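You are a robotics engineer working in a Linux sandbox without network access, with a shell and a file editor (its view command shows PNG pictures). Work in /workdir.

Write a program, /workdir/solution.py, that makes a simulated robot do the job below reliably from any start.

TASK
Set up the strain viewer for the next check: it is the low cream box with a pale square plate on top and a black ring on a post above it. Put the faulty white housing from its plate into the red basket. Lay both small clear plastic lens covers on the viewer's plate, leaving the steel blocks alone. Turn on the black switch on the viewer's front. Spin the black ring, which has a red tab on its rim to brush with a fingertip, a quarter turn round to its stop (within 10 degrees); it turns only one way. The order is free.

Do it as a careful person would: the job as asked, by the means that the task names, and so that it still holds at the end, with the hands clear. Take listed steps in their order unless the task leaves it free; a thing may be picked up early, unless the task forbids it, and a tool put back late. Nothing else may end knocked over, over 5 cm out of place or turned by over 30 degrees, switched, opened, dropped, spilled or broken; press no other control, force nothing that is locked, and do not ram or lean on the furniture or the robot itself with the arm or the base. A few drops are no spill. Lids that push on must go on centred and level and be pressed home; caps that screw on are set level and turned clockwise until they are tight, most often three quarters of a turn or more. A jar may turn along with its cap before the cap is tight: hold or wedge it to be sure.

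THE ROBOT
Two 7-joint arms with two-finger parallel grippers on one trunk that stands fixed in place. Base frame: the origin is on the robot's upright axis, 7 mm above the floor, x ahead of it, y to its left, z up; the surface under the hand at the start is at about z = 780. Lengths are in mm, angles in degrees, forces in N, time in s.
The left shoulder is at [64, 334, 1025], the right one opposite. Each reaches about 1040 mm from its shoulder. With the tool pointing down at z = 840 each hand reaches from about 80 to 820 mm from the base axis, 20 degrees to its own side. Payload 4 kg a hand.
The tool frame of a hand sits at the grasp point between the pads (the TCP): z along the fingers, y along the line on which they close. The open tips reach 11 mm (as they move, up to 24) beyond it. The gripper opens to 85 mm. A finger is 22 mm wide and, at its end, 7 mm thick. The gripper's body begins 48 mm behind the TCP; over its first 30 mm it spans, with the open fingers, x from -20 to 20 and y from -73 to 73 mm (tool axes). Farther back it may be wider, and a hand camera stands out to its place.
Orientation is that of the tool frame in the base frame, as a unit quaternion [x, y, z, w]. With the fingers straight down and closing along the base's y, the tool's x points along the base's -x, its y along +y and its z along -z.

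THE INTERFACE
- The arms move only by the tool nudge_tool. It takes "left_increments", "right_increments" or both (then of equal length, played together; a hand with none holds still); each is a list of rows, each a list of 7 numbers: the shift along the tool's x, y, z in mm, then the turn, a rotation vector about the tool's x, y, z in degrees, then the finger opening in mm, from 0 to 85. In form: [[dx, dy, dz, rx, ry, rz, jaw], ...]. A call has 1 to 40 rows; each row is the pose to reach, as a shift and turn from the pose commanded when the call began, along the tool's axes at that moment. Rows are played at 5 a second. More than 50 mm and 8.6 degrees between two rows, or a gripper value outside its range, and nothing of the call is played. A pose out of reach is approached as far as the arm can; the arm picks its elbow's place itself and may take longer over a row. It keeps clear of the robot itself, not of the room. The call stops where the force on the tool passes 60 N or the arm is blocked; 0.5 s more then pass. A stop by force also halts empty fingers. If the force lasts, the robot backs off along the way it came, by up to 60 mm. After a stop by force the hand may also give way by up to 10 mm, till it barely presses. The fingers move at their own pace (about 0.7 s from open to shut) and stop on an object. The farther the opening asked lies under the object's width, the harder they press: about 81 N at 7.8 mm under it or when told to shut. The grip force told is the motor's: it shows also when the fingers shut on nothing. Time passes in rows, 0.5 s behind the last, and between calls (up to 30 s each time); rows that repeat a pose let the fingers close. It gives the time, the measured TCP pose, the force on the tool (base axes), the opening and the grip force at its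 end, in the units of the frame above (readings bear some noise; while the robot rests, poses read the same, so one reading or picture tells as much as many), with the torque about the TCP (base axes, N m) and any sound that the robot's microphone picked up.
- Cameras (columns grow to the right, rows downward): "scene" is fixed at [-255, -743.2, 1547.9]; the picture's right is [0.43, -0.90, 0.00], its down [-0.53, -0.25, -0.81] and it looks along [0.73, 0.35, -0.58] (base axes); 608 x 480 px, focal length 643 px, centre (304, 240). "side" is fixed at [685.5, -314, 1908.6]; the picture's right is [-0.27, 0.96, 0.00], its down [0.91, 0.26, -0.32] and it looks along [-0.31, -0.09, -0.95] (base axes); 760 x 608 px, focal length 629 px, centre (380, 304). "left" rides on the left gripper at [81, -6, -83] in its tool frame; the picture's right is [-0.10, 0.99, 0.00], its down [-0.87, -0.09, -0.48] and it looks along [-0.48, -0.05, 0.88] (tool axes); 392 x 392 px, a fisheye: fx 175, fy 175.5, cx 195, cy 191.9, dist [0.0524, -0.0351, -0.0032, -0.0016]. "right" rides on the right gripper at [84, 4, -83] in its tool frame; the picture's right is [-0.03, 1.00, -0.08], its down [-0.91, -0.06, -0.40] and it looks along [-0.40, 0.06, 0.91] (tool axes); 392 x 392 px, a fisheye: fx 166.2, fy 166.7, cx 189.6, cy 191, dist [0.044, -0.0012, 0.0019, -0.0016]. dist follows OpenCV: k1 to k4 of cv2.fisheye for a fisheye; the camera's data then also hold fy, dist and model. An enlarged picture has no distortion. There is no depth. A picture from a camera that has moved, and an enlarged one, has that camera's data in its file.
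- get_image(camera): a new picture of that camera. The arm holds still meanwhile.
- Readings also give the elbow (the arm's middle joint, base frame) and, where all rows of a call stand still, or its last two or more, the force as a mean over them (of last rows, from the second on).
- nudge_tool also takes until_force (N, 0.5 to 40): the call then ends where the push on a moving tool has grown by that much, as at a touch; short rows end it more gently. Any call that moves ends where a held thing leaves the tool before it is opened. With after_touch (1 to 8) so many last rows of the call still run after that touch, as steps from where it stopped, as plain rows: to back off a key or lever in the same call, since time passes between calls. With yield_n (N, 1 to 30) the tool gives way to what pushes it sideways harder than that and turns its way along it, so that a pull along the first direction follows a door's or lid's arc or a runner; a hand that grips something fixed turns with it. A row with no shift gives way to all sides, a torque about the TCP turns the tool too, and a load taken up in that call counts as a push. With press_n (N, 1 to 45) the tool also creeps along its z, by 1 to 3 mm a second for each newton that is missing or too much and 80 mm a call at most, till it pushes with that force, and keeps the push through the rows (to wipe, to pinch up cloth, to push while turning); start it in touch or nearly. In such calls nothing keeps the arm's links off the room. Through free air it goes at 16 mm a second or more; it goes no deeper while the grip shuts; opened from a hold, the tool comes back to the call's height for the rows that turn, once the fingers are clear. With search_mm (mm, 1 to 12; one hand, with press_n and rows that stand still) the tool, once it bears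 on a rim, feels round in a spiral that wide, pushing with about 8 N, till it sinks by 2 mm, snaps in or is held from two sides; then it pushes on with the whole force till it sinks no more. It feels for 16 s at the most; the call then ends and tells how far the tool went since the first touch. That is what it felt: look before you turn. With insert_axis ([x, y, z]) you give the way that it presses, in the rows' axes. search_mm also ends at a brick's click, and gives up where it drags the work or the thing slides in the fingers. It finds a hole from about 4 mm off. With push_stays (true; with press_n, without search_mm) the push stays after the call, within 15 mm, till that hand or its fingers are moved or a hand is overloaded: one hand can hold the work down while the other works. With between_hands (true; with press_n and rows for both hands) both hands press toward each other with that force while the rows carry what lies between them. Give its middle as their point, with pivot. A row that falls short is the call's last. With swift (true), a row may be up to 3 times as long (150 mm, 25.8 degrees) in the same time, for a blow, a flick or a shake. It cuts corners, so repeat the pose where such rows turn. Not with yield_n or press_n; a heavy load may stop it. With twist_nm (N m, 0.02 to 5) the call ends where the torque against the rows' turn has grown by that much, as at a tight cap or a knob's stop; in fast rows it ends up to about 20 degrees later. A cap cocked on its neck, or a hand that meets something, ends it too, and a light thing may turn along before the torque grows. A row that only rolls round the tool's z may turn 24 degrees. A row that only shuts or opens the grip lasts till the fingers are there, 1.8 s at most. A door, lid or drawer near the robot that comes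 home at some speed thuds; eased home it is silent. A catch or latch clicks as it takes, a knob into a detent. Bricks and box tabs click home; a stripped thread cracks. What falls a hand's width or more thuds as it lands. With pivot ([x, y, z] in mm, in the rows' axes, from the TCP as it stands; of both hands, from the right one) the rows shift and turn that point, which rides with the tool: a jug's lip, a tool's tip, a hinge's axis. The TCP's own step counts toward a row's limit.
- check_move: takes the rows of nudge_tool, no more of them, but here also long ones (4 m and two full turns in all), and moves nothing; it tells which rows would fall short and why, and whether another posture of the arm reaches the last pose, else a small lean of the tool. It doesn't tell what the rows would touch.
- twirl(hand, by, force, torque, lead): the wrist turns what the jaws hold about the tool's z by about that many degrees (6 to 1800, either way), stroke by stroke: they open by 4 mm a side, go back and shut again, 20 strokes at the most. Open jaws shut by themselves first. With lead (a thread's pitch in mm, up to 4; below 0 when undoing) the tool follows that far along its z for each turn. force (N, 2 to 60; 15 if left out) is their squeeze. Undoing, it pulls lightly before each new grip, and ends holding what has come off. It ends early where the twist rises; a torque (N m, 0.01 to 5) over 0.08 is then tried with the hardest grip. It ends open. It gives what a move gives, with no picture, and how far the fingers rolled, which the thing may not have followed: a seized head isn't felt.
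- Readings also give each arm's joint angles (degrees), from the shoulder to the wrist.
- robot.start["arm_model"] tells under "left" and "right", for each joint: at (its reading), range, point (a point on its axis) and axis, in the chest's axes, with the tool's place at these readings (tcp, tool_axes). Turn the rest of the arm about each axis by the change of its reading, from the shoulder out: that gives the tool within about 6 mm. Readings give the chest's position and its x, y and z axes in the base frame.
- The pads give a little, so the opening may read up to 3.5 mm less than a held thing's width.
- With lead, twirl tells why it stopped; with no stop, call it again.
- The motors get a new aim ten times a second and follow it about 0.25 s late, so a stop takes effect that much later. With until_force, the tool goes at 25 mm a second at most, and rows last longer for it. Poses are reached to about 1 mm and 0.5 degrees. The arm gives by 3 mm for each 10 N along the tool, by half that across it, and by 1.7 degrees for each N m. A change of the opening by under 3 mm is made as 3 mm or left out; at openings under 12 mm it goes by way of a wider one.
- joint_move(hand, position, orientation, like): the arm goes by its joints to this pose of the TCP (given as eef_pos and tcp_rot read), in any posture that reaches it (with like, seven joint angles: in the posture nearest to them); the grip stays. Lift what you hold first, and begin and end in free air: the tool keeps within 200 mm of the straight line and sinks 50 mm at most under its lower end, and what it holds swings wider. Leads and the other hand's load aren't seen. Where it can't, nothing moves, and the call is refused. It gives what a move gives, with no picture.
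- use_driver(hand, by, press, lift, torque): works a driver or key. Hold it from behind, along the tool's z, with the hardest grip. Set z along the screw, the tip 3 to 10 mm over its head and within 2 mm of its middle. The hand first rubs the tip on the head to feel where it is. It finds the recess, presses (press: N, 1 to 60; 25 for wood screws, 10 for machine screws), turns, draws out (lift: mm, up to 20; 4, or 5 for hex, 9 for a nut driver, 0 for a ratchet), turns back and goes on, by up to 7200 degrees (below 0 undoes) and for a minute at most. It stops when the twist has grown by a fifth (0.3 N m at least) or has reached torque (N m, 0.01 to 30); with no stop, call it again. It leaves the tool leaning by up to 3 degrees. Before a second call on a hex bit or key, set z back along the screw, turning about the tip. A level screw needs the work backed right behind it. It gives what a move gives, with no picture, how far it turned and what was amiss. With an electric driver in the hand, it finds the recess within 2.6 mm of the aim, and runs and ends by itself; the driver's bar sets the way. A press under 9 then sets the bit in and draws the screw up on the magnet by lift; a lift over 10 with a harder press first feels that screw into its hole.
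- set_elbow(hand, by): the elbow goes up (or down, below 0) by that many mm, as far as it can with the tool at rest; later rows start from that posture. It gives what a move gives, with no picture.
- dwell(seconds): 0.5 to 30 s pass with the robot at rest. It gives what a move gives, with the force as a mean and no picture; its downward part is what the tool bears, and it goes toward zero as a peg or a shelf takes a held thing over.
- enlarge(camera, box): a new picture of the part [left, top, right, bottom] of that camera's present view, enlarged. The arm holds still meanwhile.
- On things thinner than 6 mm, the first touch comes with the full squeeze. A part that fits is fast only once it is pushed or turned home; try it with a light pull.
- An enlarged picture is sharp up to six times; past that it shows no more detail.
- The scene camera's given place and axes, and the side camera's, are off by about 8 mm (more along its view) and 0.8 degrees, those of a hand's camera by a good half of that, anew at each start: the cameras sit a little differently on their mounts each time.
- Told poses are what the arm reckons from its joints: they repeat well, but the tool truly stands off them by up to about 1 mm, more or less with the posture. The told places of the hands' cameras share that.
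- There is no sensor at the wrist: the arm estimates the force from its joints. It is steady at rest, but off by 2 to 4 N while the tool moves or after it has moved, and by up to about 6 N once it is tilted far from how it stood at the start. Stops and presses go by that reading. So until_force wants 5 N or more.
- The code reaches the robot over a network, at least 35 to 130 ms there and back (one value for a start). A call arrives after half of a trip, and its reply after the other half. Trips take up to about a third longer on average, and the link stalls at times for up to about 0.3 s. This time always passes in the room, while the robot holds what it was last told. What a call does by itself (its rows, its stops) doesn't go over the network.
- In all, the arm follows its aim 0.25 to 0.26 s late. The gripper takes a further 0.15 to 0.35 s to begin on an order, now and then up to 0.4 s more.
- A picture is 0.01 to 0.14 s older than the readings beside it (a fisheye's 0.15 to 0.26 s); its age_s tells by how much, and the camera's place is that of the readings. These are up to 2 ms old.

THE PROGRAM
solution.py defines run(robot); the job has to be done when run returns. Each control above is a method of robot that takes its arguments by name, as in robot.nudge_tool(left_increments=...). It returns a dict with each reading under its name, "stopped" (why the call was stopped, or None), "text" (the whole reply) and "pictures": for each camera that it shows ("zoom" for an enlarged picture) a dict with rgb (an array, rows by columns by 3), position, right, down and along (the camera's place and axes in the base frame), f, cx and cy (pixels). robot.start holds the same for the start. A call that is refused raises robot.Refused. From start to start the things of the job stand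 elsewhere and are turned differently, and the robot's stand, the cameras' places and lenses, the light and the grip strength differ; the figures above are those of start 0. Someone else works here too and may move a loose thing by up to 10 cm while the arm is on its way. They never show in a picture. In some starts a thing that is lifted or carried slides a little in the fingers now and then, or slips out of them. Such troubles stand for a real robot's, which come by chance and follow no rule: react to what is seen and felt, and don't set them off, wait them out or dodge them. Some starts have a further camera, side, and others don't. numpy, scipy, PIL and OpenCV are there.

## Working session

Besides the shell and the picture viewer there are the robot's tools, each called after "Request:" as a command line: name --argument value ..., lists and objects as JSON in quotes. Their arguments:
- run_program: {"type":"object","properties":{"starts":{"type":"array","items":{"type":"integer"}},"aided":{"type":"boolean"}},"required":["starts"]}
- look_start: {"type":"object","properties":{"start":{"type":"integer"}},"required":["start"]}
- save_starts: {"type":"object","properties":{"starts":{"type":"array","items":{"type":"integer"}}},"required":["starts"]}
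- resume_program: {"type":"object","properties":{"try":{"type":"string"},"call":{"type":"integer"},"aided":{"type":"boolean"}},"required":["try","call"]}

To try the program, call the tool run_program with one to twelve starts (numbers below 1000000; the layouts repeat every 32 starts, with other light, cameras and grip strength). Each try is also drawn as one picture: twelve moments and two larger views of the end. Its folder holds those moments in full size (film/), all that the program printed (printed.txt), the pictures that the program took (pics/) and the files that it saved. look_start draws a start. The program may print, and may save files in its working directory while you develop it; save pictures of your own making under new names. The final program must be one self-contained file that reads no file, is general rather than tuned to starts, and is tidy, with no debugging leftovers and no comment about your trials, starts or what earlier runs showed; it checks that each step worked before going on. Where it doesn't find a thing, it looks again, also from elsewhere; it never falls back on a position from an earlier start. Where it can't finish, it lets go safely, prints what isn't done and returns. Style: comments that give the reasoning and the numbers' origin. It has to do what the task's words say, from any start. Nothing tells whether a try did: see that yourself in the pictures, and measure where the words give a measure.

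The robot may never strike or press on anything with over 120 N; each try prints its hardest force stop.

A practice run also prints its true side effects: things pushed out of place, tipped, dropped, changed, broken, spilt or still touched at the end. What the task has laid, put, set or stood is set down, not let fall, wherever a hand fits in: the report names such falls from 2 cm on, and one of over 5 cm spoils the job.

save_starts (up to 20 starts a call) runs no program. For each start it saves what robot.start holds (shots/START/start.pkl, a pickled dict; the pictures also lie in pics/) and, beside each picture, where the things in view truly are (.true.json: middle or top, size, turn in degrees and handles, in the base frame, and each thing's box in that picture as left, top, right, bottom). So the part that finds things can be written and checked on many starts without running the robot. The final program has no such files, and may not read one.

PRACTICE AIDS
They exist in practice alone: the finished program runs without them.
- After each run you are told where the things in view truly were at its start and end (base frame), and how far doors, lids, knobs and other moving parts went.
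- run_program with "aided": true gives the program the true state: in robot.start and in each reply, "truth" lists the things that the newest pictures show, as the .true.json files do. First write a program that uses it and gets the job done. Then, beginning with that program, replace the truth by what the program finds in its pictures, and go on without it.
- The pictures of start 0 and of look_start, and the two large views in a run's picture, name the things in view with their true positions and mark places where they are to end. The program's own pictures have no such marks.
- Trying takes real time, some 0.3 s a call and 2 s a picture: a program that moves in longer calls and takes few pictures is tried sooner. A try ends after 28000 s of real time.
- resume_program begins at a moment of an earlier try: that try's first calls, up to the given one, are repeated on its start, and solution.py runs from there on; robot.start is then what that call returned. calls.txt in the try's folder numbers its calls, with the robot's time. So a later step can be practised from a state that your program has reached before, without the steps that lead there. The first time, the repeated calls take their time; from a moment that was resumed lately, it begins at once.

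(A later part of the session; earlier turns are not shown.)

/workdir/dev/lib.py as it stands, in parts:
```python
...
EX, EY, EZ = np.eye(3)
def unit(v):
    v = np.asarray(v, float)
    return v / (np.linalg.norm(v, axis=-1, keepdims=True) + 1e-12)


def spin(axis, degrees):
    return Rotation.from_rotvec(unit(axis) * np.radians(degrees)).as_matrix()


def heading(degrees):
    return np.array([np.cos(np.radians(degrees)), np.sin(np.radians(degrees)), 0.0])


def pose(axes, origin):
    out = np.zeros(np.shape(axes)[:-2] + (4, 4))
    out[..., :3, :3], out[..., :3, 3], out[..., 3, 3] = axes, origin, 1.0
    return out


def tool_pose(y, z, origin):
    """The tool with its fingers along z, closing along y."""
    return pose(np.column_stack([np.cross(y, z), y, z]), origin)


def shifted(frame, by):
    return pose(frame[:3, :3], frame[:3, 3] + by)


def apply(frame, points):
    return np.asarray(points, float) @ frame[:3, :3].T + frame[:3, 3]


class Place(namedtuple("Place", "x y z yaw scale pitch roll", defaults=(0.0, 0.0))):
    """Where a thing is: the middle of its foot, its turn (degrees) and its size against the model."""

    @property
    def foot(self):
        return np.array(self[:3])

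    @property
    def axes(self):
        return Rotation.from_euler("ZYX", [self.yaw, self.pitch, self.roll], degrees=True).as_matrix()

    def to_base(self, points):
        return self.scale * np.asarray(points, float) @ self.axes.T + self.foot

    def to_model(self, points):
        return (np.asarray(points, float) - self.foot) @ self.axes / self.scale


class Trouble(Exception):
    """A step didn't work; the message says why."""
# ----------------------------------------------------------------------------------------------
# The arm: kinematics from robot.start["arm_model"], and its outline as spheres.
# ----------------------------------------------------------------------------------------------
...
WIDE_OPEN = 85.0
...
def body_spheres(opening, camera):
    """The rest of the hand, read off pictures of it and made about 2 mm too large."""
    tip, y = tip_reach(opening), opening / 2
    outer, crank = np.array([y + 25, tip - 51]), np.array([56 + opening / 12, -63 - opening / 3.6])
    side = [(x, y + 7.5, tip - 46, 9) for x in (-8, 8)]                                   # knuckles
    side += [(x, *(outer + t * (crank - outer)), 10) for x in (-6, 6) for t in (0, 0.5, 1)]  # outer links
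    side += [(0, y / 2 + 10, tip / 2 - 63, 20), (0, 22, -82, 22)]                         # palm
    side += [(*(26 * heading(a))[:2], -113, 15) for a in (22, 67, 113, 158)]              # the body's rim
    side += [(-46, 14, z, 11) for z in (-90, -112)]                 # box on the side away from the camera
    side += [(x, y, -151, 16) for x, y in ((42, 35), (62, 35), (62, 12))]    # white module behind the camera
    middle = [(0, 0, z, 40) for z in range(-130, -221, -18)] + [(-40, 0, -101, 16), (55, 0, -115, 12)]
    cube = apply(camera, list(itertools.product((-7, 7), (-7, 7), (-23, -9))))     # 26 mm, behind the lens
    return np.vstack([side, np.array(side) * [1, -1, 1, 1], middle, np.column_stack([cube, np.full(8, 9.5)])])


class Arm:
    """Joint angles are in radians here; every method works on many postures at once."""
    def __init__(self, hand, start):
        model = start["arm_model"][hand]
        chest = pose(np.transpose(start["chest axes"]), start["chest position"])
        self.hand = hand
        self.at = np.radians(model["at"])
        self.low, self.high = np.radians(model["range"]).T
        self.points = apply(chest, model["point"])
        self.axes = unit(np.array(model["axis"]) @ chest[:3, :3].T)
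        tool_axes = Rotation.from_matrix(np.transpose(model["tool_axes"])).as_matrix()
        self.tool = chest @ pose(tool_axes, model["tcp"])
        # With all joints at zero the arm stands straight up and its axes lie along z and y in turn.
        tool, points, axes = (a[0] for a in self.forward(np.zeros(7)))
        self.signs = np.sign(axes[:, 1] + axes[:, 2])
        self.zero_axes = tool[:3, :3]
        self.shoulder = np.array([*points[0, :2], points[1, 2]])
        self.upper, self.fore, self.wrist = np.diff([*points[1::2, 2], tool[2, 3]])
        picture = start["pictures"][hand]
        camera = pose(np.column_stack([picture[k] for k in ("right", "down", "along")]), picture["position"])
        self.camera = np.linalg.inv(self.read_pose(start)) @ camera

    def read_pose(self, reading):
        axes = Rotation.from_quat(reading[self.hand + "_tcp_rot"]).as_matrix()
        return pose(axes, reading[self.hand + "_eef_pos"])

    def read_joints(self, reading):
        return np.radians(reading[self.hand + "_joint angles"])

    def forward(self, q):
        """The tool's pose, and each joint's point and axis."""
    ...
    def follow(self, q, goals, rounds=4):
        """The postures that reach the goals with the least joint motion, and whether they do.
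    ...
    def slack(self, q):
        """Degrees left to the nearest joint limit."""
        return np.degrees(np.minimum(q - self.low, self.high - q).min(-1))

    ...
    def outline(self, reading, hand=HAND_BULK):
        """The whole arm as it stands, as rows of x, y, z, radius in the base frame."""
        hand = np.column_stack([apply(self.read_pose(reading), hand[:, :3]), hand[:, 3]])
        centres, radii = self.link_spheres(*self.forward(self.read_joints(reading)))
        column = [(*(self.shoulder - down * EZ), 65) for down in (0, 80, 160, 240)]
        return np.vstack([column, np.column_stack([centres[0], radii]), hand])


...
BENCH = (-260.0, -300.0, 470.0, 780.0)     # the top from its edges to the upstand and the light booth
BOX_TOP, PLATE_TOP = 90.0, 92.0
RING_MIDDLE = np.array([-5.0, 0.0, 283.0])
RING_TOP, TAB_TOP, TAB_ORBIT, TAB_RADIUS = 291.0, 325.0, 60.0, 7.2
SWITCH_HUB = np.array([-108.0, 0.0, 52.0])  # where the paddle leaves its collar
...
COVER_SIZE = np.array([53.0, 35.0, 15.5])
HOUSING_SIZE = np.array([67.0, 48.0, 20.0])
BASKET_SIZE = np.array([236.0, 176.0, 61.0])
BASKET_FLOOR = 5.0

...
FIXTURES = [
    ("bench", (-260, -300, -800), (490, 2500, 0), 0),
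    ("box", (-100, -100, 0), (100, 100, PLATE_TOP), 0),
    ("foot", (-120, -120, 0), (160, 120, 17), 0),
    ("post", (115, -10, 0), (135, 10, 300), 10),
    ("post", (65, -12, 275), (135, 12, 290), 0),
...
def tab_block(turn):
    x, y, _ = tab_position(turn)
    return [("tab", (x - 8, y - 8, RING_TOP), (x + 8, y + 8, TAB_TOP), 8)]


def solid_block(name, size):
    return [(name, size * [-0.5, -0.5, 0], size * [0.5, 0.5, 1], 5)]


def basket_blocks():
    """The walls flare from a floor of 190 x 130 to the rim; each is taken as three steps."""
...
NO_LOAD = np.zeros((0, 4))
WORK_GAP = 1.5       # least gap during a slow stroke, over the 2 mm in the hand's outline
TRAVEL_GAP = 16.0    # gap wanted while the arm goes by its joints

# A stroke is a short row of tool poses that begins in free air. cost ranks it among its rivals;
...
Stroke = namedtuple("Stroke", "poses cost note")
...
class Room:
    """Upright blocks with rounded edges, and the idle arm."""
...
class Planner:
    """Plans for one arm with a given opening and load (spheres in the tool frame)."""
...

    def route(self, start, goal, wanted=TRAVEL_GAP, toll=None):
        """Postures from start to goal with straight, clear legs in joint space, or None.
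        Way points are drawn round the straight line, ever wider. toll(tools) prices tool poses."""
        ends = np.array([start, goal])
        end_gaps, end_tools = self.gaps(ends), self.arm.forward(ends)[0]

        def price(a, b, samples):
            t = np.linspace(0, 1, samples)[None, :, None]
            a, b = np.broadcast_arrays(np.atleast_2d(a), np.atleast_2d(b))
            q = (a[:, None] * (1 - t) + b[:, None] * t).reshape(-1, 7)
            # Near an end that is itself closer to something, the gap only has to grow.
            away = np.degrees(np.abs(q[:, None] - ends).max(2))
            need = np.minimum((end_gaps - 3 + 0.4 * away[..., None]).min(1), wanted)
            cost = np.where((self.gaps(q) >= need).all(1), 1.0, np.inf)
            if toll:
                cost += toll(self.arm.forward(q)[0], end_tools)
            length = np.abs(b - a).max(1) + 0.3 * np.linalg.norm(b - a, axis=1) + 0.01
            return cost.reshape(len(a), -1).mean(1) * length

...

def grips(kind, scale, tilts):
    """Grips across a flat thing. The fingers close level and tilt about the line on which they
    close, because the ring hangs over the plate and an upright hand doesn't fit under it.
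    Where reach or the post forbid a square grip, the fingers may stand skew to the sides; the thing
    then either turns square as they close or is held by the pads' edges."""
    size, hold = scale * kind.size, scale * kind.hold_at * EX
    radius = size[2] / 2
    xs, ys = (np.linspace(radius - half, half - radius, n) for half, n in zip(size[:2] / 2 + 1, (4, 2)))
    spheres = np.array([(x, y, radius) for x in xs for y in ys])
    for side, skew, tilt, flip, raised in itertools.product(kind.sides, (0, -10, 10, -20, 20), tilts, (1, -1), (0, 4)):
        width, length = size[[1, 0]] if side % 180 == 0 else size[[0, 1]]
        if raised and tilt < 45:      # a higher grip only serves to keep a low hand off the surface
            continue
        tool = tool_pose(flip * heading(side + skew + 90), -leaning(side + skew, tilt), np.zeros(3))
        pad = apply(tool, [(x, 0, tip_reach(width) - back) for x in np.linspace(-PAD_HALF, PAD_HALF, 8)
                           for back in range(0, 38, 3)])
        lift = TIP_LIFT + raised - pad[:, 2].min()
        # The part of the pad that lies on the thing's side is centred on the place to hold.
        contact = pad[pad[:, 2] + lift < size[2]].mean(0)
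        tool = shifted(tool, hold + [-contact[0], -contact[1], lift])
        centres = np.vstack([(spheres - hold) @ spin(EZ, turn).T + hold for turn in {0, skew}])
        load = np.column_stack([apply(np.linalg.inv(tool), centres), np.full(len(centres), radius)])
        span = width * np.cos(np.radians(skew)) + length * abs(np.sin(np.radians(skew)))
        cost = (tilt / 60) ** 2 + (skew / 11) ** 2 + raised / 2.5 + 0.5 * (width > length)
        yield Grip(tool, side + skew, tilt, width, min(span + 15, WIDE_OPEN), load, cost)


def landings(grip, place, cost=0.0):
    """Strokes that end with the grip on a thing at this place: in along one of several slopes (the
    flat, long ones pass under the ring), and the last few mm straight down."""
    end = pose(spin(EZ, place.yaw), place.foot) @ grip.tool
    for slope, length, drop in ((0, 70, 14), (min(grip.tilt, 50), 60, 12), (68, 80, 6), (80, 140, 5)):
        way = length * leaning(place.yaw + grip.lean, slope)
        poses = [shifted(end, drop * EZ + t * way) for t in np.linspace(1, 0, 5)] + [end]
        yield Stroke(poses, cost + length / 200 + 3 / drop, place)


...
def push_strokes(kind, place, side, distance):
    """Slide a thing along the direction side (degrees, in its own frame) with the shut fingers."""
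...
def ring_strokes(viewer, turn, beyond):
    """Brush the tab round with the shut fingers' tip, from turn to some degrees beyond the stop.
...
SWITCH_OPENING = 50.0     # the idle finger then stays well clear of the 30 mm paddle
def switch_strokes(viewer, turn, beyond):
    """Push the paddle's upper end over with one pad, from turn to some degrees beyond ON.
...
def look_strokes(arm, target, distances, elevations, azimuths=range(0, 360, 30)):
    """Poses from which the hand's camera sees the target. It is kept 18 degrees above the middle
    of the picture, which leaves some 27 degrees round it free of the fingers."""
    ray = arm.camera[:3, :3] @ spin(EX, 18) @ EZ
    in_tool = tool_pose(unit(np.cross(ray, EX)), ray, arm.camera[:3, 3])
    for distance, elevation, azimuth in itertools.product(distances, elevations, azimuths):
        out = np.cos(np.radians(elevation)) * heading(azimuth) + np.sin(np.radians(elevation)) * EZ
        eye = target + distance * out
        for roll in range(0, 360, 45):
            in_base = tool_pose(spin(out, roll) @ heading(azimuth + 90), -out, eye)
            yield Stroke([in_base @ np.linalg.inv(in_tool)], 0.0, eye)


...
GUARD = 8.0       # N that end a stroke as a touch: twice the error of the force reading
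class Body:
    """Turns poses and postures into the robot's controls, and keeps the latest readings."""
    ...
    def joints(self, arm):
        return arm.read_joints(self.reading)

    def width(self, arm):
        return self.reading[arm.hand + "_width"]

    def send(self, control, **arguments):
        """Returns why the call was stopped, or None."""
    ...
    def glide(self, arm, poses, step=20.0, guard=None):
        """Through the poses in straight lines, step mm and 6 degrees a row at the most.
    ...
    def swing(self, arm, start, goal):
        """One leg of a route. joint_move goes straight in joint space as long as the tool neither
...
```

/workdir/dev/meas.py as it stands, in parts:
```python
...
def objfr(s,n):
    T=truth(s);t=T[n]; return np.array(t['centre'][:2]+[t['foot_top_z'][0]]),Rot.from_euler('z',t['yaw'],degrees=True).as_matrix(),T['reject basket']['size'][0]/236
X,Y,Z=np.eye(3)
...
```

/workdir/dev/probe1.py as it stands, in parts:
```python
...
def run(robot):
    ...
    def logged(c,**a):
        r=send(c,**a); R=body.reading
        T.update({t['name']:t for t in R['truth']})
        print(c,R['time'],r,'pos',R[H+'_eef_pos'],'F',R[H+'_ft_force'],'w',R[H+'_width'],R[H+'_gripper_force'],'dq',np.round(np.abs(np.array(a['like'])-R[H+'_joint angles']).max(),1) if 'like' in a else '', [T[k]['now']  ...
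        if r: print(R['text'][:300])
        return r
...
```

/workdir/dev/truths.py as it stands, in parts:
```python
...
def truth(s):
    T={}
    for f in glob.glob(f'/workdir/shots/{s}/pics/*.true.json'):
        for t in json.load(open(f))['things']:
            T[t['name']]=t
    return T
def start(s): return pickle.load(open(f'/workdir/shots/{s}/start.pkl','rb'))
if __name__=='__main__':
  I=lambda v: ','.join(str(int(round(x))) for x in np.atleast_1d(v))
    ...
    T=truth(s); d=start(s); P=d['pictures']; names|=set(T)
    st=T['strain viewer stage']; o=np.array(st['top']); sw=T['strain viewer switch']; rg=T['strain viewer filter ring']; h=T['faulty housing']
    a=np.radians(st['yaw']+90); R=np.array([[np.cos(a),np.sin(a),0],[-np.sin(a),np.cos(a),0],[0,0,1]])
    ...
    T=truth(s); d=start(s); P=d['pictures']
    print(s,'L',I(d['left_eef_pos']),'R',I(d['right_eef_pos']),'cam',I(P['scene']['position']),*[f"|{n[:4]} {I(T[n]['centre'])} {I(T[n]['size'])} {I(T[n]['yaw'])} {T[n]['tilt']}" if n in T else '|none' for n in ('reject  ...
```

View /workdir/dev/m1.png

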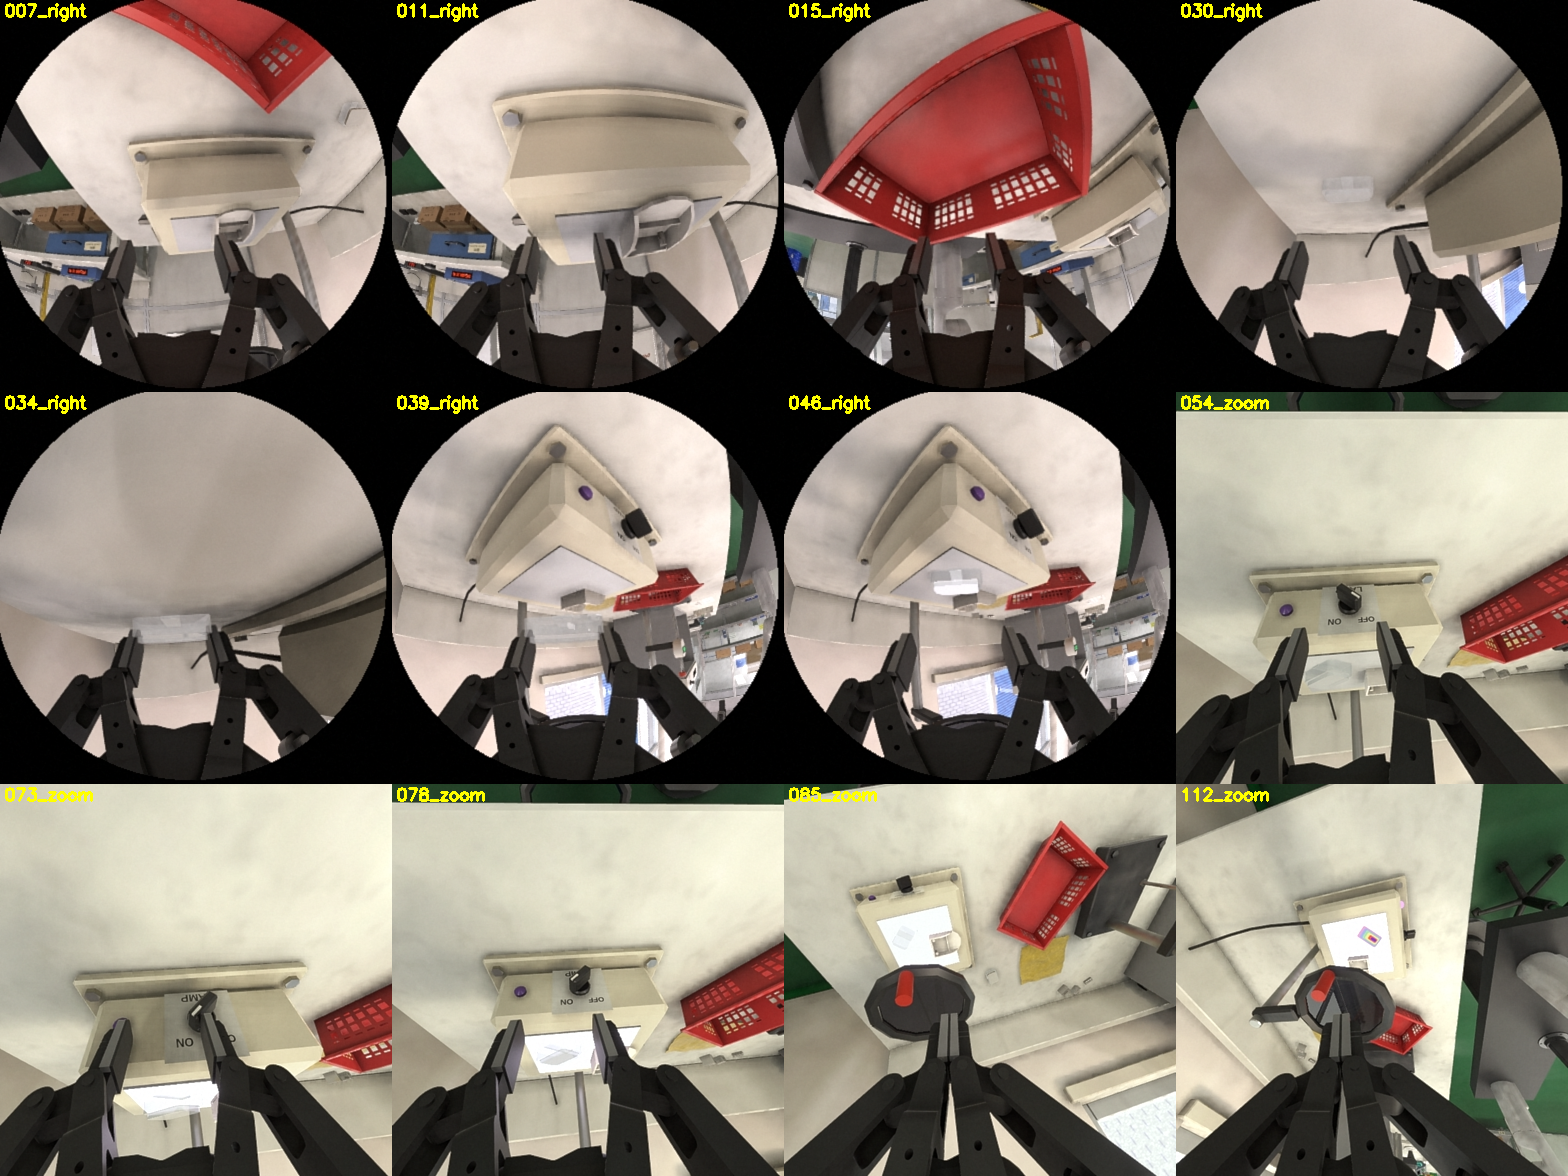

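```bash
cd /workdir/dev; python3 - <<'E'
p='src/40_plan.py'; s=open(p).read()
s=s.replace("need = np.minimum((end_gaps - 3 + 0.4 * away[..., None]).min(1), wanted)","need = np.minimum((end_gaps - 3 + wanted * away[..., None] / 40).min(1), wanted)")
s=s.replace('''TRAVEL_GAP = 16.0    # gap wanted while the arm goes by its joints
''','')
s=s.replace("def route(self, start, goal, wanted=TRAVEL_GAP, toll=None):\n        \"\"\"Postures from start to goal with straight, clear legs in joint space, or None.","def route(self, start, goal, wanted, toll=None):\n        \"\"\"Postures from start to goal with straight legs in joint space that keep the wanted gap, or None.")
s=s.replace('''        return out


def carried''','''        return out

    def open_to(self, eye, points):
        """Which of the points can be seen from the eye. Rays are tested every 12 mm over the 700 mm
        next to the points; beyond that they have left everything that is tall."""
        points = np.atleast_2d(points)
        length = np.linalg.norm(eye - points, axis=1)[:, None, None]
        rays = points[:, None] + unit(eye - points)[:, None] * np.minimum(np.arange(15, 700, 12)[:, None], length)
        return self.gap(rays, np.zeros(1), ("stand", "thing", "target")) > 0


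def carried''')
open(p,'w').write(s)
p='src/30_shapes.py'; s=open(p).read()
s=s.replace("BASKET_FLOOR = 5.0","BASKET_FLOOR = 4.0")
open(p,'w').write(s)
E
cat > src/60_camera.py <<'E'
# ----------------------------------------------------------------------------------------------
# Cameras. All looking is done in enlarged pictures: they are sharper and have no distortion.
# ----------------------------------------------------------------------------------------------


def told_pose(picture):
    return pose(np.column_stack([picture[k] for k in ("right", "down", "along")]), picture["position"])


class Camera:
    def __init__(self, name, picture, arm=None):
        self.name, self.arm, self.told = name, arm, told_pose(picture)
        self.size = np.array(picture["rgb"].shape[1::-1])
        self.focal = np.array([picture["f"], picture.get("fy", picture["f"])])
        self.centre = np.array([picture["cx"], picture["cy"]])
        self.fisheye = picture["dist"] if picture.get("model") == "fisheye" else None
        self.error = np.zeros(6)     # how it truly sits against its told place: mm and degrees in its own axes

    def corrected(self, told):
        return told @ pose(Rotation.from_rotvec(self.error[3:], degrees=True).as_matrix(), self.error[:3])

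    def now(self, reading):
        return self.corrected(self.arm.read_pose(reading) @ self.arm.camera if self.arm else self.told)

    def pixels(self, reading, points):
        """Where points lie in the whole picture, and whether they are in it. More than 56 degrees
        off a fisheye's axis, an enlarged picture is too stretched to be of use."""
        local = apply(np.linalg.inv(self.now(reading)), points)
        off_axis = np.arctan2(np.linalg.norm(local[:, :2], axis=1), local[:, 2])
        angle = np.minimum(off_axis, np.radians(58))[:, None]
        if self.fisheye is None:
            radius = np.tan(angle)
        else:
            radius = angle * np.polyval([*self.fisheye[::-1], 1], angle ** 2)
        pixels = self.centre + self.focal * radius * unit(local[:, :2])
        return pixels, (off_axis < np.radians(56)) & ((pixels > 0) & (pixels < self.size)).all(1)

    def box(self, reading, points):
        """The part of the picture to enlarge for these points; past six times nothing is gained."""
        pixels = np.clip(self.pixels(reading, points)[0], 0, self.size)
        half = np.maximum(np.ptp(pixels, axis=0), self.size / 7) / 2
        middle = np.clip((pixels.min(0) + pixels.max(0)) / 2, half, self.size - half)
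        return np.round([*(middle - half), *(middle + half)]).astype(int).tolist()


E
python3 - <<'E'
p='/workdir/dev/src/20_arm.py'; s=open(p).read()
s=s.replace('''        picture = start["pictures"][hand]
        camera = pose(np.column_stack([picture[k] for k in ("right", "down", "along")]), picture["position"])
        self.camera = np.linalg.inv(self.read_pose(start)) @ camera
''','''        self.camera = np.linalg.inv(self.read_pose(start)) @ told_pose(start["pictures"][hand])
''')
open(p,'w').write(s)
p='/workdir/dev/src/60_camera.py'; s=open(p).read()
f='''def told_pose(picture):
    return pose(np.column_stack([picture[k] for k in ("right", "down", "along")]), picture["position"])


'''
s=s.replace(f,''); open(p,'w').write(s)
p='/workdir/dev/src/10_base.py'; s=open(p).read()
s=s.replace("def shifted(frame, by):",f+"def shifted(frame, by):")
s=s.replace('''class Place(''','''def corners(low, high):
    return np.array(list(itertools.product(*zip(low, high))), float)


def degrees_apart(a, b):
    """The angle between two poses' axes."""
    return np.degrees(np.arccos(np.clip(((a[:3, :3] * b[:3, :3]).sum() - 1) / 2, -1, 1)))


class Place(''')
open(p,'w').write(s)
E
cat > src/80_job.py <<'E'
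# ----------------------------------------------------------------------------------------------
# The job.
# ----------------------------------------------------------------------------------------------

SQUEEZE = 4.5     # mm asked under a thing's width: some 30 N, firm for light parts and far from the full 81 N

Transfer = namedtuple("Transfer", "cost grip takes")


class Job:
    def __init__(self, body, eyes):
        self.body, self.eyes, self.scene = body, eyes, eyes.scene
        self.arm = self.idle = None
        self.travel_gaps = (45, 32)     # roomy at first, while the viewer is only known to about 15 mm
        self.way_out = []               # tool poses that lead from the present stroke back to free air

    # ---- moving ----

    def planner(self, opening=None, load=NO_LOAD, target=None, without=None):
        room = self.scene.room(self.idle.outline(self.body.reading), target, without)
        return Planner(self.arm, room, self.body.jaw[self.arm] if opening is None else opening, load)

    def travel(self, planner, options, toll=None):
        """Go to the beginning of the best option that a way leads to, and return that option."""
        arm = planner.arm
        here = self.body.joints(arm)
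        ranked = []
        for option in sorted(options, key=lambda o: o.cost + 0.6 * np.abs(o.first - here).max()):
            if len(ranked) < 6 and all(np.abs(option.first - other.first).max() > 0.25 for other in ranked):
                ranked.append(option)
        for option, gap in itertools.product(ranked, self.travel_gaps[bool(toll):]):
            way = planner.route(here, option.first, gap, toll)
            if way:
                for start, goal in zip(way, way[1:]):
                    stopped = self.body.swing(arm, start, goal)
                    if stopped:
                        raise Trouble(f"the arm was stopped on its way: {stopped}")
                return option
        raise Trouble("the arm finds no free way there")

    def stroke(self, poses, step, guard):
        """Make a guarded stroke, and note the way back out. Returns how far from its end it stopped."""
        self.body.glide(self.arm, poses, step, guard)
        apart = np.linalg.norm(np.array(poses)[:, :3, 3] - self.body.tool(self.arm)[:3, 3], axis=1)
        self.way_out = poses[max(apart.argmin() - 1, 0)::-1]
        return apart[-1]

    def back_out(self):
        """A slip ends a call too, so what is left of the way is tried again."""
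        for _ in range(3):
            if not self.way_out or not self.body.glide(self.arm, self.way_out, 12):
                break
            apart = np.linalg.norm(np.array(self.way_out)[:, :3, 3] - self.body.tool(self.arm)[:3, 3], axis=1)
            self.way_out = self.way_out[apart.argmin():]
        self.way_out = []

    def open_to(self, opening):
        if abs(self.body.jaw[self.arm] - opening) > 2:
            self.body.set_jaw(self.arm, opening)

    def look_at(self, target, distances, elevations, earlier, must_see=None):
        """Bring the hand's camera to a view of the target that differs from the earlier ones
        (tool poses; this one is added) in direction and in the hand's attitude."""
        self.open_to(WIDE_OPEN)
        planner, strokes, seen = self.planner(), [], {}
        for stroke in look_strokes(self.arm, target, distances, elevations):
            eye, tool = stroke.note, stroke.poses[0]
            if tuple(eye) not in seen:
                seen[tuple(eye)] = 1.0 if must_see is None else planner.room.open_to(eye, must_see).mean()
            alike = sum(np.exp(4 * (unit(eye - target) @ unit((old @ self.arm.camera)[:3, 3] - target) - 1))
                        + np.exp(-(degrees_apart(tool, old) / 75) ** 2) for old in earlier)
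            strokes.append(stroke._replace(cost=stroke.cost + 3 * alike + 10 * (1 - seen[tuple(eye)])))
        self.travel(planner, planner.options(strokes, least=self.travel_gaps[-1] + 8, most=300))
        earlier.append(self.body.tool(self.arm))

    def park_idle_arm(self):
        """An idle hand that hangs over the work is drawn back to its own shoulder, out of the way
        of the other arm and of the cameras."""
        work, tool = self.scene.viewer.to_base([0, 150, 0]), self.body.tool(self.idle)
        if np.linalg.norm((tool[:3, 3] - work)[:2]) > 600:
            return
        room = self.scene.room(self.arm.outline(self.body.reading))
        planner, strokes = Planner(self.idle, room, self.body.jaw[self.idle]), []
        for angle, roll, rise in itertools.product(range(-60, 61, 20), (-45, 0, 45), (0, 60)):
            spot = [*(self.idle.shoulder + 320 * heading(angle))[:2], tool[2, 3] + rise]
            near = max(800 - np.linalg.norm((spot - work)[:2]), 0)
            strokes.append(Stroke([pose(spin(EZ, roll) @ tool[:3, :3], spot)], near / 100, None))
        self.travel(planner, planner.options(strokes, least=30))

    # ---- finding ----

    def survey(self):
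        """Find the viewer roughly, then measure it from three sides with the hand's camera. Those
        views also tell how the cameras truly sit, which brings their error down to about 1 mm."""
        scene = self.scene
        for arm, roll in [(None, 0), *itertools.product(self.body.arms[::-1], (50, -100))]:
            if arm:     # a hand may hide the viewer; going up is safe, and rolling sweeps its own camera round
                tool = self.body.tool(arm)
                self.body.glide(arm, [pose(spin(EZ, roll) @ tool[:3, :3], tool[:3, 3] + 60 * EZ)])
            if self.eyes.find_viewer():
                break
        else:
            raise Trouble("the strain viewer isn't in sight")
        self.arm, self.idle = sorted(self.body.arms, key=lambda a: np.linalg.norm(a.shoulder - scene.viewer.foot))
        self.eyes.work_with(self.arm)
        self.attempt("draw back the idle arm", self.park_idle_arm)
        looks, good = [], 0
        while good < 3:
            if len(looks) == 7:
                raise Trouble("the strain viewer can't be measured")
            self.look_at(scene.viewer.to_base([0, 0, 140]), (430, 520), (25, 40, 55), looks)
            good += self.eyes.measure_viewer()
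            self.eyes.keep_bench_views()
        self.travel_gaps = (40, 22, 12)
        self.eyes.search()

    def locate(self, thing):
        """Look at a thing from close by. If it isn't where it was, look round that place from other
        sides, and then all over the bench."""
        looks = []
        for _ in range(3 if thing.place else 0):
            around = thing.place.to_base(corners(thing.kind.size * [-0.8, -0.8, 0.5], thing.kind.size * [0.8, 0.8, 1]))
            distance = 190 + thing.kind.size[0] + 60 * bool(looks)
            self.look_at(thing.place.foot, (distance, distance + 70, distance + 160), (45, 58, 72), looks, around)
            if self.eyes.find_near(thing):
                return
        for x, y in ((0, 0), (0, 280), (60, -190), (280, 250), (280, -30), (-180, 80)) * 2:
            target = self.scene.viewer.to_base([x, y, PLATE_TOP if x == y == 0 else 0])
            self.look_at(target, (330, 420), (45, 58, 72, 85), looks, target + corners((-90, -90, 10), (90, 90, 20)))
            if self.eyes.find_anywhere(thing):
                return
        raise Trouble(f"the {thing.kind.name} isn't to be found")

    # ---- taking and putting ----

    def take_options(self, thing, grip):
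        planner = self.planner(grip.opening, grip.load, target=thing)
        return planner.options(list(landings(grip, thing.place)), self.scene.support(thing.place))

    def put_options(self, thing, grip, spots):
        planner = self.planner(grip.opening, grip.load, without=thing)
        strokes = [stroke for spot, cost in spots for stroke in landings(grip, spot, cost)]
        return planner.options(strokes, self.scene.support(spots[0][0]), most=30)

    def plan_transfer(self, thing, spots):
        """The grip that best serves both ends, or None. Each way to take the thing is priced with
        the best way to put it down after that."""
        takes = [(grip, self.take_options(thing, grip)) for grip in grips(thing.kind, thing.place.scale)]
        transfers = []
        for grip, options in sorted((t for t in takes if t[1]), key=lambda t: t[0].cost + t[1][0].cost):
            puts = self.put_options(thing, grip, spots) if spots else []
            if puts:
                postures, costs = np.array([p.first for p in puts]), np.array([p.cost for p in puts])
                options = [o._replace(cost=o.cost + (costs + 1.5 * np.abs(postures - o.first).max(1)).min())
                           for o in options]
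                transfers.append(Transfer(grip.cost + min(o.cost for o in options), grip, options))
            if len(transfers) == 6:
                break
        return min(transfers, key=lambda t: t.cost, default=None)

    def holding(self):
        """Empty fingers reach the opening asked; on a thing they stay some 3 mm wider."""
        return self.body.width(self.arm) > self.body.jaw[self.arm] + 1.2

    def take(self, thing, transfer, trusting):
        """A thing may have been moved while the arm was on its way, so it is looked for again from
        the stroke's beginning. With trusting, only a sighting elsewhere counts against going on."""
        grip, planned = transfer.grip, thing.place
        self.open_to(grip.opening)
        option = self.travel(self.planner(target=thing), transfer.takes)
        if not self.eyes.confirm(thing) and not trusting:
            raise Trouble(f"the {thing.kind.name} isn't seen where it was")
        change = thing.place.level @ np.linalg.inv(planned.level)
        if np.linalg.norm(thing.place.foot - planned.foot) > 5 or degrees_apart(change, np.eye(4)) > 6:
            raise Trouble(f"the {thing.kind.name} has been moved")
        poses = [shifted(p, thing.place.foot - planned.foot) for p in option.stroke.poses]
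        if self.stroke(poses, 5, GUARD) > 4:
            raise Trouble(f"the hand met something on its way to the {thing.kind.name}")
        self.body.set_jaw(self.arm, grip.width - SQUEEZE)
        if not self.holding():
            raise Trouble(f"the fingers missed the {thing.kind.name}")
        self.back_out()

    def carry_toll(self, tools, end_tools):
        """A load is kept low and well over the bench, where a fall would do least harm."""
        spot = self.scene.viewer.to_model(tools[:, :3, 3])[:, :2]
        outside = np.maximum(np.array(BENCH[:2]) + 60 - spot, 0).max(1)
        return outside / 8 + np.maximum(tools[:, 2, 3] - end_tools[:, 2, 3].max(), 0) / 40

    def put(self, thing, grip, spots, still_there):
        """Carry the thing to one of spots() and lower it till it touches. still_there() tells, at
        the last moment, whether the place for it is as it was planned."""
        for _ in range(4):
            if not self.holding():
                raise Trouble(f"the {thing.kind.name} slipped out of the fingers")
            planner = self.planner(grip.width, grip.load, without=thing)
            option = self.travel(planner, self.put_options(thing, grip, spots()), self.carry_toll)
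            if still_there():
                break
        else:
            raise Trouble(f"the place for the {thing.kind.name} can't be made out")
        # The arm gives 2.4 mm before the guard trips; the rest of the 5 mm allows for the cameras' error.
        *approach, end = option.stroke.poses
        self.stroke([*approach, shifted(end, -5 * EZ)], 4, GUARD)
        off = self.body.tool(self.arm)[:3, 3] - end[:3, 3]
        if self.holding() and (np.linalg.norm(off[:2]) > 8 or off[2] > 10):
            raise Trouble(f"the {thing.kind.name} met something on its way down")
        self.let_go(thing, grip)

    def let_go(self, thing, grip):
        """Open, note where the thing must be now, and leave."""
        frame = self.body.tool(self.arm) @ np.linalg.inv(grip.tool)
        yaw = np.degrees(np.arctan2(frame[1, 0], frame[0, 0]))
        thing.moved_to(self.scene.resting(Place(*frame[:3, 3], yaw, thing.place.scale)))
        self.body.set_jaw(self.arm, grip.opening)
        self.back_out()

    def carry(self, thing, transfer, spots, still_there, trusting):
        """Whatever goes wrong, this ends with an empty hand in free air if that can be done safely."""
        grip = transfer.grip
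        try:
            self.take(thing, transfer, trusting)
        except Trouble:
            self.open_to(grip.opening)
            self.back_out()
            raise
        taken_from = thing.place
        try:
            self.put(thing, grip, spots, still_there)
        except Trouble:
            if self.holding():
                self.back_out()
                self.put(thing, grip, lambda: [(taken_from, 0.0)], lambda: True)
            else:
                self.let_go(thing, grip)
            raise

    def push_free(self, thing):
        """Slide a thing that no grip fits to a place where one does."""
        place = thing.place
        for distance, side in itertools.product((25, 45, 70), (0, 90, 180, 270)):
            steps = [place.moved(t * distance * heading(place.yaw + side)) for t in (0.3, 0.65, 1)]
            if not all(self.scene.is_free(thing, step, 3) for step in steps):
                continue
            planner = self.planner(0, target=thing)
            options = planner.options(list(push_strokes(thing.kind, place, side, distance)),
                                      (*self.scene.support(place), "target"))
            thing.place = steps[-1]
            fitting = options and sum(bool(self.take_options(thing, grip)) for grip in grips(thing.kind, place.scale))
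            thing.place = place
            if fitting and fitting >= 6:
                self.open_to(0)
                poses = self.travel(planner, options).stroke.poses
                if self.eyes.confirm(thing) and np.linalg.norm(thing.place.foot - place.foot) > 5:
                    raise Trouble(f"the {thing.kind.name} has been moved")
                if self.stroke(poses[:-2], 4, GUARD) < 4:
                    self.way_out = poses[-2:]
                thing.moved_to(steps[-1])
                self.back_out()
                return
        raise Trouble(f"the hand can't get at the {thing.kind.name}")

    def bring(self, thing, arrived, spots, still_there=lambda: True):
        """Get a thing to its place, and see it there. If no one grip serves both ends, it is put
        down in the open and taken anew; if no grip fits at all, it is first slid clear."""
        last_seen = None
        for _ in range(8):
            self.locate(thing)
            if arrived(thing.place):
                return
            # Seen twice at one place, it is there, even if the flat view from the grip doesn't show it.
            trusting = last_seen is not None and np.linalg.norm(thing.place.foot - last_seen) < 3
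            last_seen = thing.place.foot
            try:
                transfer = self.plan_transfer(thing, spots())
                if transfer:
                    self.carry(thing, transfer, spots, still_there, trusting)
                    continue
                in_the_open = self.scene.open_spots(thing)
                transfer = self.plan_transfer(thing, in_the_open)
                if transfer:
                    self.carry(thing, transfer, lambda: in_the_open, lambda: True, trusting)
                else:
                    self.push_free(thing)
            except Trouble as trouble:
                if self.holding():
                    raise
                print(f"Trying again: {trouble}.")
        raise Trouble(f"the {thing.kind.name} didn't get there in eight tries")

    # ---- the steps ----

    def bin_housing(self):
        scene = self.scene

        def basket_unmoved():
            before = scene.basket.place
            if not self.eyes.confirm(scene.basket):
                return False
            return np.abs(scene.basket.place.to_base(100 * EX) - before.to_base(100 * EX)).max() < 5

        if not scene.basket.place or not self.eyes.confirm(scene.basket):
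            self.locate(scene.basket)
        self.bring(scene.housing, scene.in_basket, scene.basket_spots, basket_unmoved)

    def lay_cover(self, cover):
        self.bring(cover, self.scene.on_plate, self.scene.plate_spots)

    def work_control(self, read_turn, strokes, opening, touching, guard):
        """Push the switch or the ring round until it is seen at its stop, at 90 degrees. A stroke aims
        a little beyond the stop, and further at each try; the guard ends it there."""
        planner = None
        for beyond in (0, 4, 8, 12):
            turn = read_turn()
            if turn > 85:
                return
            self.open_to(opening)
            planner = self.planner()
            poses = self.travel(planner, planner.options(list(strokes(turn, beyond)), touching)).stroke.poses
            if self.stroke(poses[:2], 5, GUARD) < 4:
                self.stroke(poses[1:-2], 3, guard + 2 * beyond)
                short = self.body.tool(self.arm)[:3, 3] - poses[-3][:3, 3]
                self.way_out = [shifted(p, short) for p in poses[-2:]]
            self.back_out()
        if read_turn() < 82:
            raise Trouble("it doesn't get to its stop")

    def see_turn(self, read, target, distances, elevations):
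        """A control's turn as seen from here, or else from places with a better view."""
        looks = []
        while (turn := read()) is None:
            if len(looks) == 4:
                raise Trouble("it can't be made out")
            self.look_at(target, distances, elevations, looks, target)
        return turn

    def switch_on(self):
        viewer = self.scene.viewer
        in_front = viewer.to_base(SWITCH_HUB - 25 * EX)
        self.work_control(lambda: self.see_turn(self.eyes.switch_turn, in_front, (230, 300), (25, 40, 55)),
                          lambda turn, beyond: switch_strokes(viewer, turn, 10 + beyond), SWITCH_OPENING, ("switch",), 20)

    def spin_ring(self):
        viewer = self.scene.viewer
        above = viewer.to_base([0, 0, TAB_TOP])
        self.work_control(lambda: self.see_turn(self.eyes.ring_turn, above, (250, 320), (35, 50, 65)),
                          lambda turn, beyond: ring_strokes(viewer, turn, 5 + beyond), 0, ("tab",), GUARD)

    def withdraw(self):
        """Leave the hand high and back from the viewer."""
        self.look_at(self.scene.viewer.to_base([0, 0, 140]), (480, 560), (40, 55), [])

    def attempt(self, what, step):
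        try:
            step()
            return True
        except Trouble as trouble:
            print(f"Could not {what}: {trouble}.")
            return False

    def run(self):
        """The housing leaves the plate first, to make room. The lamp comes after the covers, since
        they are found by their look on the unlit plate."""
        first, second = self.scene.covers
        steps = {"put the faulty housing into the basket": self.bin_housing,
                 "lay one lens cover on the plate": lambda: self.lay_cover(first),
                 "lay the other lens cover on the plate": lambda: self.lay_cover(second),
                 "turn on the switch": self.switch_on,
                 "spin the ring to its stop": self.spin_ring}
        undone = list(steps)
        if self.attempt("survey the bench", self.survey):
            undone = [what for what in undone if not self.attempt(what, steps[what])]
            self.attempt("draw back the hand", self.withdraw)
        print("Not done: " + "; ".join(undone) + "." if undone else "The strain viewer is set up.")


E
cat > src/45_scene.py <<'E'
# ----------------------------------------------------------------------------------------------
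# What is known about the workplace.
# ----------------------------------------------------------------------------------------------

# hold_at: where along its length a thing is gripped. sides: the directions, in its own frame, from
# which the hand may come. tilts: the fingers' angles from the upright that are tried.
Kind = namedtuple("Kind", "name size hold_at sides tilts")
HOUSING = Kind("housing", HOUSING_SIZE, -8.0, (0, 180), (5, 20, 30, 37, 44, 50, 57, 64))   # by its two tall walls
COVER = Kind("lens cover", COVER_SIZE, 0.0, (0, 90, 180, 270), (5, 20, 30, 37, 44, 57))
BASKET = Kind("basket", BASKET_SIZE, 0.0, (), ())


class Thing:
    def __init__(self, kind):
        self.kind, self.place, self.shape = kind, None, None
        self.views = []      # the pictures that show it at this place

    def moved_to(self, place):
        self.place, self.views = place, []


class Scene:
    def __init__(self):
        self.viewer, self.ring_turn = None, 0.0
        self.housing, self.basket, self.covers = Thing(HOUSING), Thing(BASKET), [Thing(COVER), Thing(COVER)]

    def room(self, arm_spheres=NO_LOAD, target=None, without=None):
        groups = [(self.viewer, FIXTURES + tab_block(self.ring_turn))]
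        if self.basket.place and self.basket is not without:
            groups.append((self.basket.place, basket_blocks()))
        for thing in (self.housing, *self.covers):
            if thing.place and thing is not without:
                groups.append((thing.place, solid_block("target" if thing is target else "thing", thing.kind.size)))
        return Room(groups, arm_spheres)

    def in_basket(self, place):
        if not self.basket.place:
            return False
        x, y, z = np.abs(self.basket.place.to_model(place.foot))
        return x < 95 and y < 65 and z < 30

    def on_plate(self, place):
        """A cover reaches 30 mm from its middle, so this keeps all of it on the plate of 140 mm."""
        x, y, z = np.abs(self.viewer.to_model(place.foot) - PLATE_TOP * EZ)
        return max(x, y) < 40 and z < 5

    def resting(self, place):
        """The place let down on to whatever is under it."""
        x, y, _ = self.viewer.to_model(place.foot)
        if max(abs(x), abs(y)) < 96:
            height = PLATE_TOP
        elif 100 < x < 160 and abs(y) < 120:
            height = FOOT_TOP
        else:
            height = BASKET_FLOOR * self.in_basket(place._replace(z=self.viewer.z))
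        return place._replace(z=self.viewer.z + self.viewer.scale * height)

    def support(self, place):
        """The names of the blocks that a thing at this place lies on."""
        height = self.viewer.to_model(place.foot)[2]
        if self.in_basket(place):
            return "basket floor", "bench"
        return ("box",) if height > 60 else ("foot",) if height > 10 else ("bench",)

    def is_free(self, thing, place, gap):
        """Whether the thing could lie here: well on a surface, and with this gap all round."""
        x, y, z = self.viewer.to_model(place.foot)
        on_top = max(abs(x), abs(y)) < 76 if z > 60 else x > BENCH[0] + 45 and y > BENCH[1] + 45
        rim = place.to_base(thing.kind.size * list(itertools.product((-0.5, 0, 0.5), (-0.5, 0, 0.5), [0.4])))
        return on_top and self.room(without=thing).gap(rim[None], np.zeros(1), self.support(place))[0] >= gap

    # Spots are pairs of a place and its cost.

    def basket_spots(self):
        basket = self.basket.place
        return [(Place(*basket.to_base([x, y, BASKET_FLOOR]), basket.yaw + turn, basket.scale), np.hypot(x, 2 * y) / 200)
                for x, y, turn in itertools.product((-50, 0, 50), (-20, 0, 20), range(0, 360, 30))]

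    def plate_spots(self):
        """Toward the plate's corners, so that either cover leaves room for the other and the fingers."""
        return [(Place(*self.viewer.to_base([x, y, PLATE_TOP]), self.viewer.yaw + turn, self.viewer.scale), 0.0)
                for x, y, turn in itertools.product((-29, 29), (-29, 29), range(0, 360, 15))]

    def open_spots(self, thing):
        """Bare bench to the left and right of the viewer, for a change of grip."""
        spots = [Place(*self.viewer.to_base([x, y, 0]), 0.0, self.viewer.scale)
                 for x, y in itertools.product((-190, -110, -30, 50), (-215, -180, 185, 225))]
        spots = [s for s in spots if np.linalg.norm(s.foot - thing.place.foot) > 40 and self.is_free(thing, s, 35)]
        return [(spot._replace(yaw=turn), 0.0) for spot in spots for turn in range(0, 360, 30)]


E
python3 - <<'E'
p='/workdir/dev/src/10_base.py'; s=open(p).read()
s=s.replace('''    def to_base(self''','''    @property
    def level(self):
        """Its pose, without any pitch and roll."""
        return pose(spin(EZ, self.yaw), self.foot)

    def moved(self, by):
        return Place(*(self.foot + by), *self[3:])

    def to_base(self''')
open(p,'w').write(s)
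p='/workdir/dev/src/30_shapes.py'; s=open(p).read()
s=s.replace("BOX_TOP, PLATE_TOP = 90.0, 92.0","FOOT_TOP, BOX_TOP, PLATE_TOP = 14.0, 90.0, 92.0")
open(p,'w').write(s)
p='/workdir/dev/src/50_strokes.py'; s=open(p).read()
s=s.replace("def grips(kind, scale, tilts):","def grips(kind, scale):")
s=s.replace("    for side, skew, tilt, flip, raised in itertools.product(kind.sides, (0, -10, 10, -20, 20), tilts, (1, -1), (0, 4)):","    skews = (0, -10, 10, -20, 20)\n    for side, skew, tilt, flip, raised in itertools.product(kind.sides, skews, kind.tilts, (1, -1), (0, 4)):")
s=s.replace("end = pose(spin(EZ, place.yaw), place.foot) @ grip.tool","end = place.level @ grip.tool")
s=s.replace("yield Stroke([in_base @ np.linalg.inv(in_tool)], 0.0, eye)","yield Stroke([in_base @ np.linalg.inv(in_tool)], distance / 150, eye)")
open(p,'w').write(s)
E
cat > aided.py <<'E'
import pickle, time
class AidedEyes:
    """truth-fed stand-in that also takes the pictures the real one would"""
    def __init__(self, robot, body, collect=True):
        self.robot,self.body,self.scene=robot,body,Scene(); self.collect=collect
        arms={a.hand:a for a in body.arms}
        self.cams={n:Camera(n,p,arms.get(n)) for n,p in robot.start['pictures'].items()}
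        self.T={t['name']:t for t in robot.start['truth']}; self.log=[]
        s=self.scene; self.names={s.housing:'faulty housing',s.basket:'reject basket',s.covers[0]:'sample lens cover',s.covers[1]:'dull lens cover'}
    def shoot(self,cam,pts,label,need=0.01):
        c=self.cams[cam]
        if not self.collect: return
        if c.pixels(self.body.reading,np.vstack([pts,pts.mean(0)]))[1].mean()<need: return
        box=c.box(self.body.reading,pts)
        try: r=self.robot.enlarge(camera=cam,box=box)
        except self.robot.Refused as e: print('refused',cam,box,e); return
        self.T.update({t['name']:t for t in r['truth']})
        self.log.append(dict(cam=cam,label=label,box=box,T=dict(self.T),fresh=[t['name'] for t in r['truth']],reading={k:v for k,v in self.body.reading.items() if k not in('pictures','truth','text','arm_model')},pic={k:v for k,v in r['pictures']['zoom'].items() if k!='rgb'}))
    def find_viewer(self):
        T=self.T; s=T['reject basket']['size'][0]/236; st=T['strain viewer stage']
        self.scene.viewer=Place(*st['top'][:2],st['top'][2]-92*s,st['yaw']+90,s); return True
    def work_with(self,arm): self.hand=arm.hand; self.n=0
    def measure_viewer(self):
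        pts=self.scene.viewer.to_base(np.vstack([corners((-135,-135,0),(175,135,20)),corners((-85,-80,280),(145,80,335))]))
        for c in(self.hand,'scene'): self.shoot(c,pts,'viewer')
        return True
    def keep_bench_views(self):
        self.n+=1
        for c in [self.hand]+['scene']*(self.n==1):
            for x,y in itertools.product((-165,15,195,375),(-200,0,200,400)):
                self.shoot(c,self.scene.viewer.to_base(corners((x-125,y-135,0),(x+125,y+135,20))),('tile',self.n,x,y),.3)
        for t in self.names: self.around(t,'far')
    def around(self,t,label,m=25):
        p=self.true(t); h=t.kind.size/2+m
        for c in(self.hand,'scene'): self.shoot(c,p.to_base(corners((-h[0],-h[1],0),(h[0],h[1],t.kind.size[2]))),(label,self.names[t]),.4)
    def true(self,t):
        d=self.T[self.names[t]]; return Place(*d['centre'][:2],d['foot_top_z'][0],d['yaw'],self.scene.viewer.scale)
    def refresh(self,t):
        p=self.true(t)
        for c in('side','scene'):
            if c in self.cams and self.collect:
                self.shoot(c,p.foot+corners((-170,-170,-20),(170,170,40)),('wide',self.names[t]))
                if self.log and self.names[t] in self.log[-1]['fresh']: break
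        q=self.true(t)
        if np.linalg.norm(q.foot-p.foot)>3: print('  TRUTH',self.body.reading['time'],self.names[t],np.round(self.scene.viewer.to_model(q.foot)),round(q.yaw),'tilt',self.T[self.names[t]].get('tilt'),'expected off',t.place and np.round(q.foot-t.place.foot))
    def search(self):
        for t in self.names: t.place=self.true(t)
    def find_near(self,t,label='near'):
        self.refresh(t); self.around(t,label)
        if label=='near' and t.kind is not BASKET: self.around(t,'nearwide',110)
        t.place=self.true(t); return True
    find_anywhere=find_near
    def confirm(self,t): return self.find_near(t,'confirm')
    def switch_turn(self):
        for c in(self.hand,'scene','side'): self.shoot(c,self.scene.viewer.to_base(corners((-140,-80,20),(-90,40,85))),'switch',.5)
        return self.T['strain viewer switch']['now']
    def ring_turn(self):
        for c in(self.hand,'scene','side'): self.shoot(c,self.scene.viewer.to_base(corners((-85,-80,275),(75,80,330))),'ring',.5)
        self.scene.ring_turn=self.T['strain viewer filter ring']['now']; return self.scene.ring_turn
def trace(job):
    body=job.body; send=body.send
    def logged(c,**a):
        r=send(c,**a); R=body.reading; H=a.get('hand') or [k for k in a if 'incr' in k][0].split('_')[0]
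        dq=np.abs(np.array(a['like'])-R[H+'_joint angles']).max() if 'like' in a else 0
        snd=[l for l in R['text'].split('\n') if 'sound' in l or 'out of reach' in l]
        F=np.linalg.norm(R[H+'_ft_force'])
        if (r and 'as was asked' not in r) or dq>8 or snd or F>12: print('  !',c,R['time'],r and r[:110],'F',R[H+'_ft_force'],'w',R[H+'_width'],'dq',round(dq),snd)
        return r
    body.send=logged
    pt=job.plan_transfer
    def plan(t,spots):
        t0=time.time(); r=pt(t,spots); print('  plan',body.reading['time'],t.kind.name,r and (round(r.cost,1),r.grip.lean,r.grip.tilt,'up' if r.grip.tool[2,0]>0 else 'dn'),f'{time.time()-t0:.0f}s'); return r
    job.plan_transfer=plan
def run(robot):
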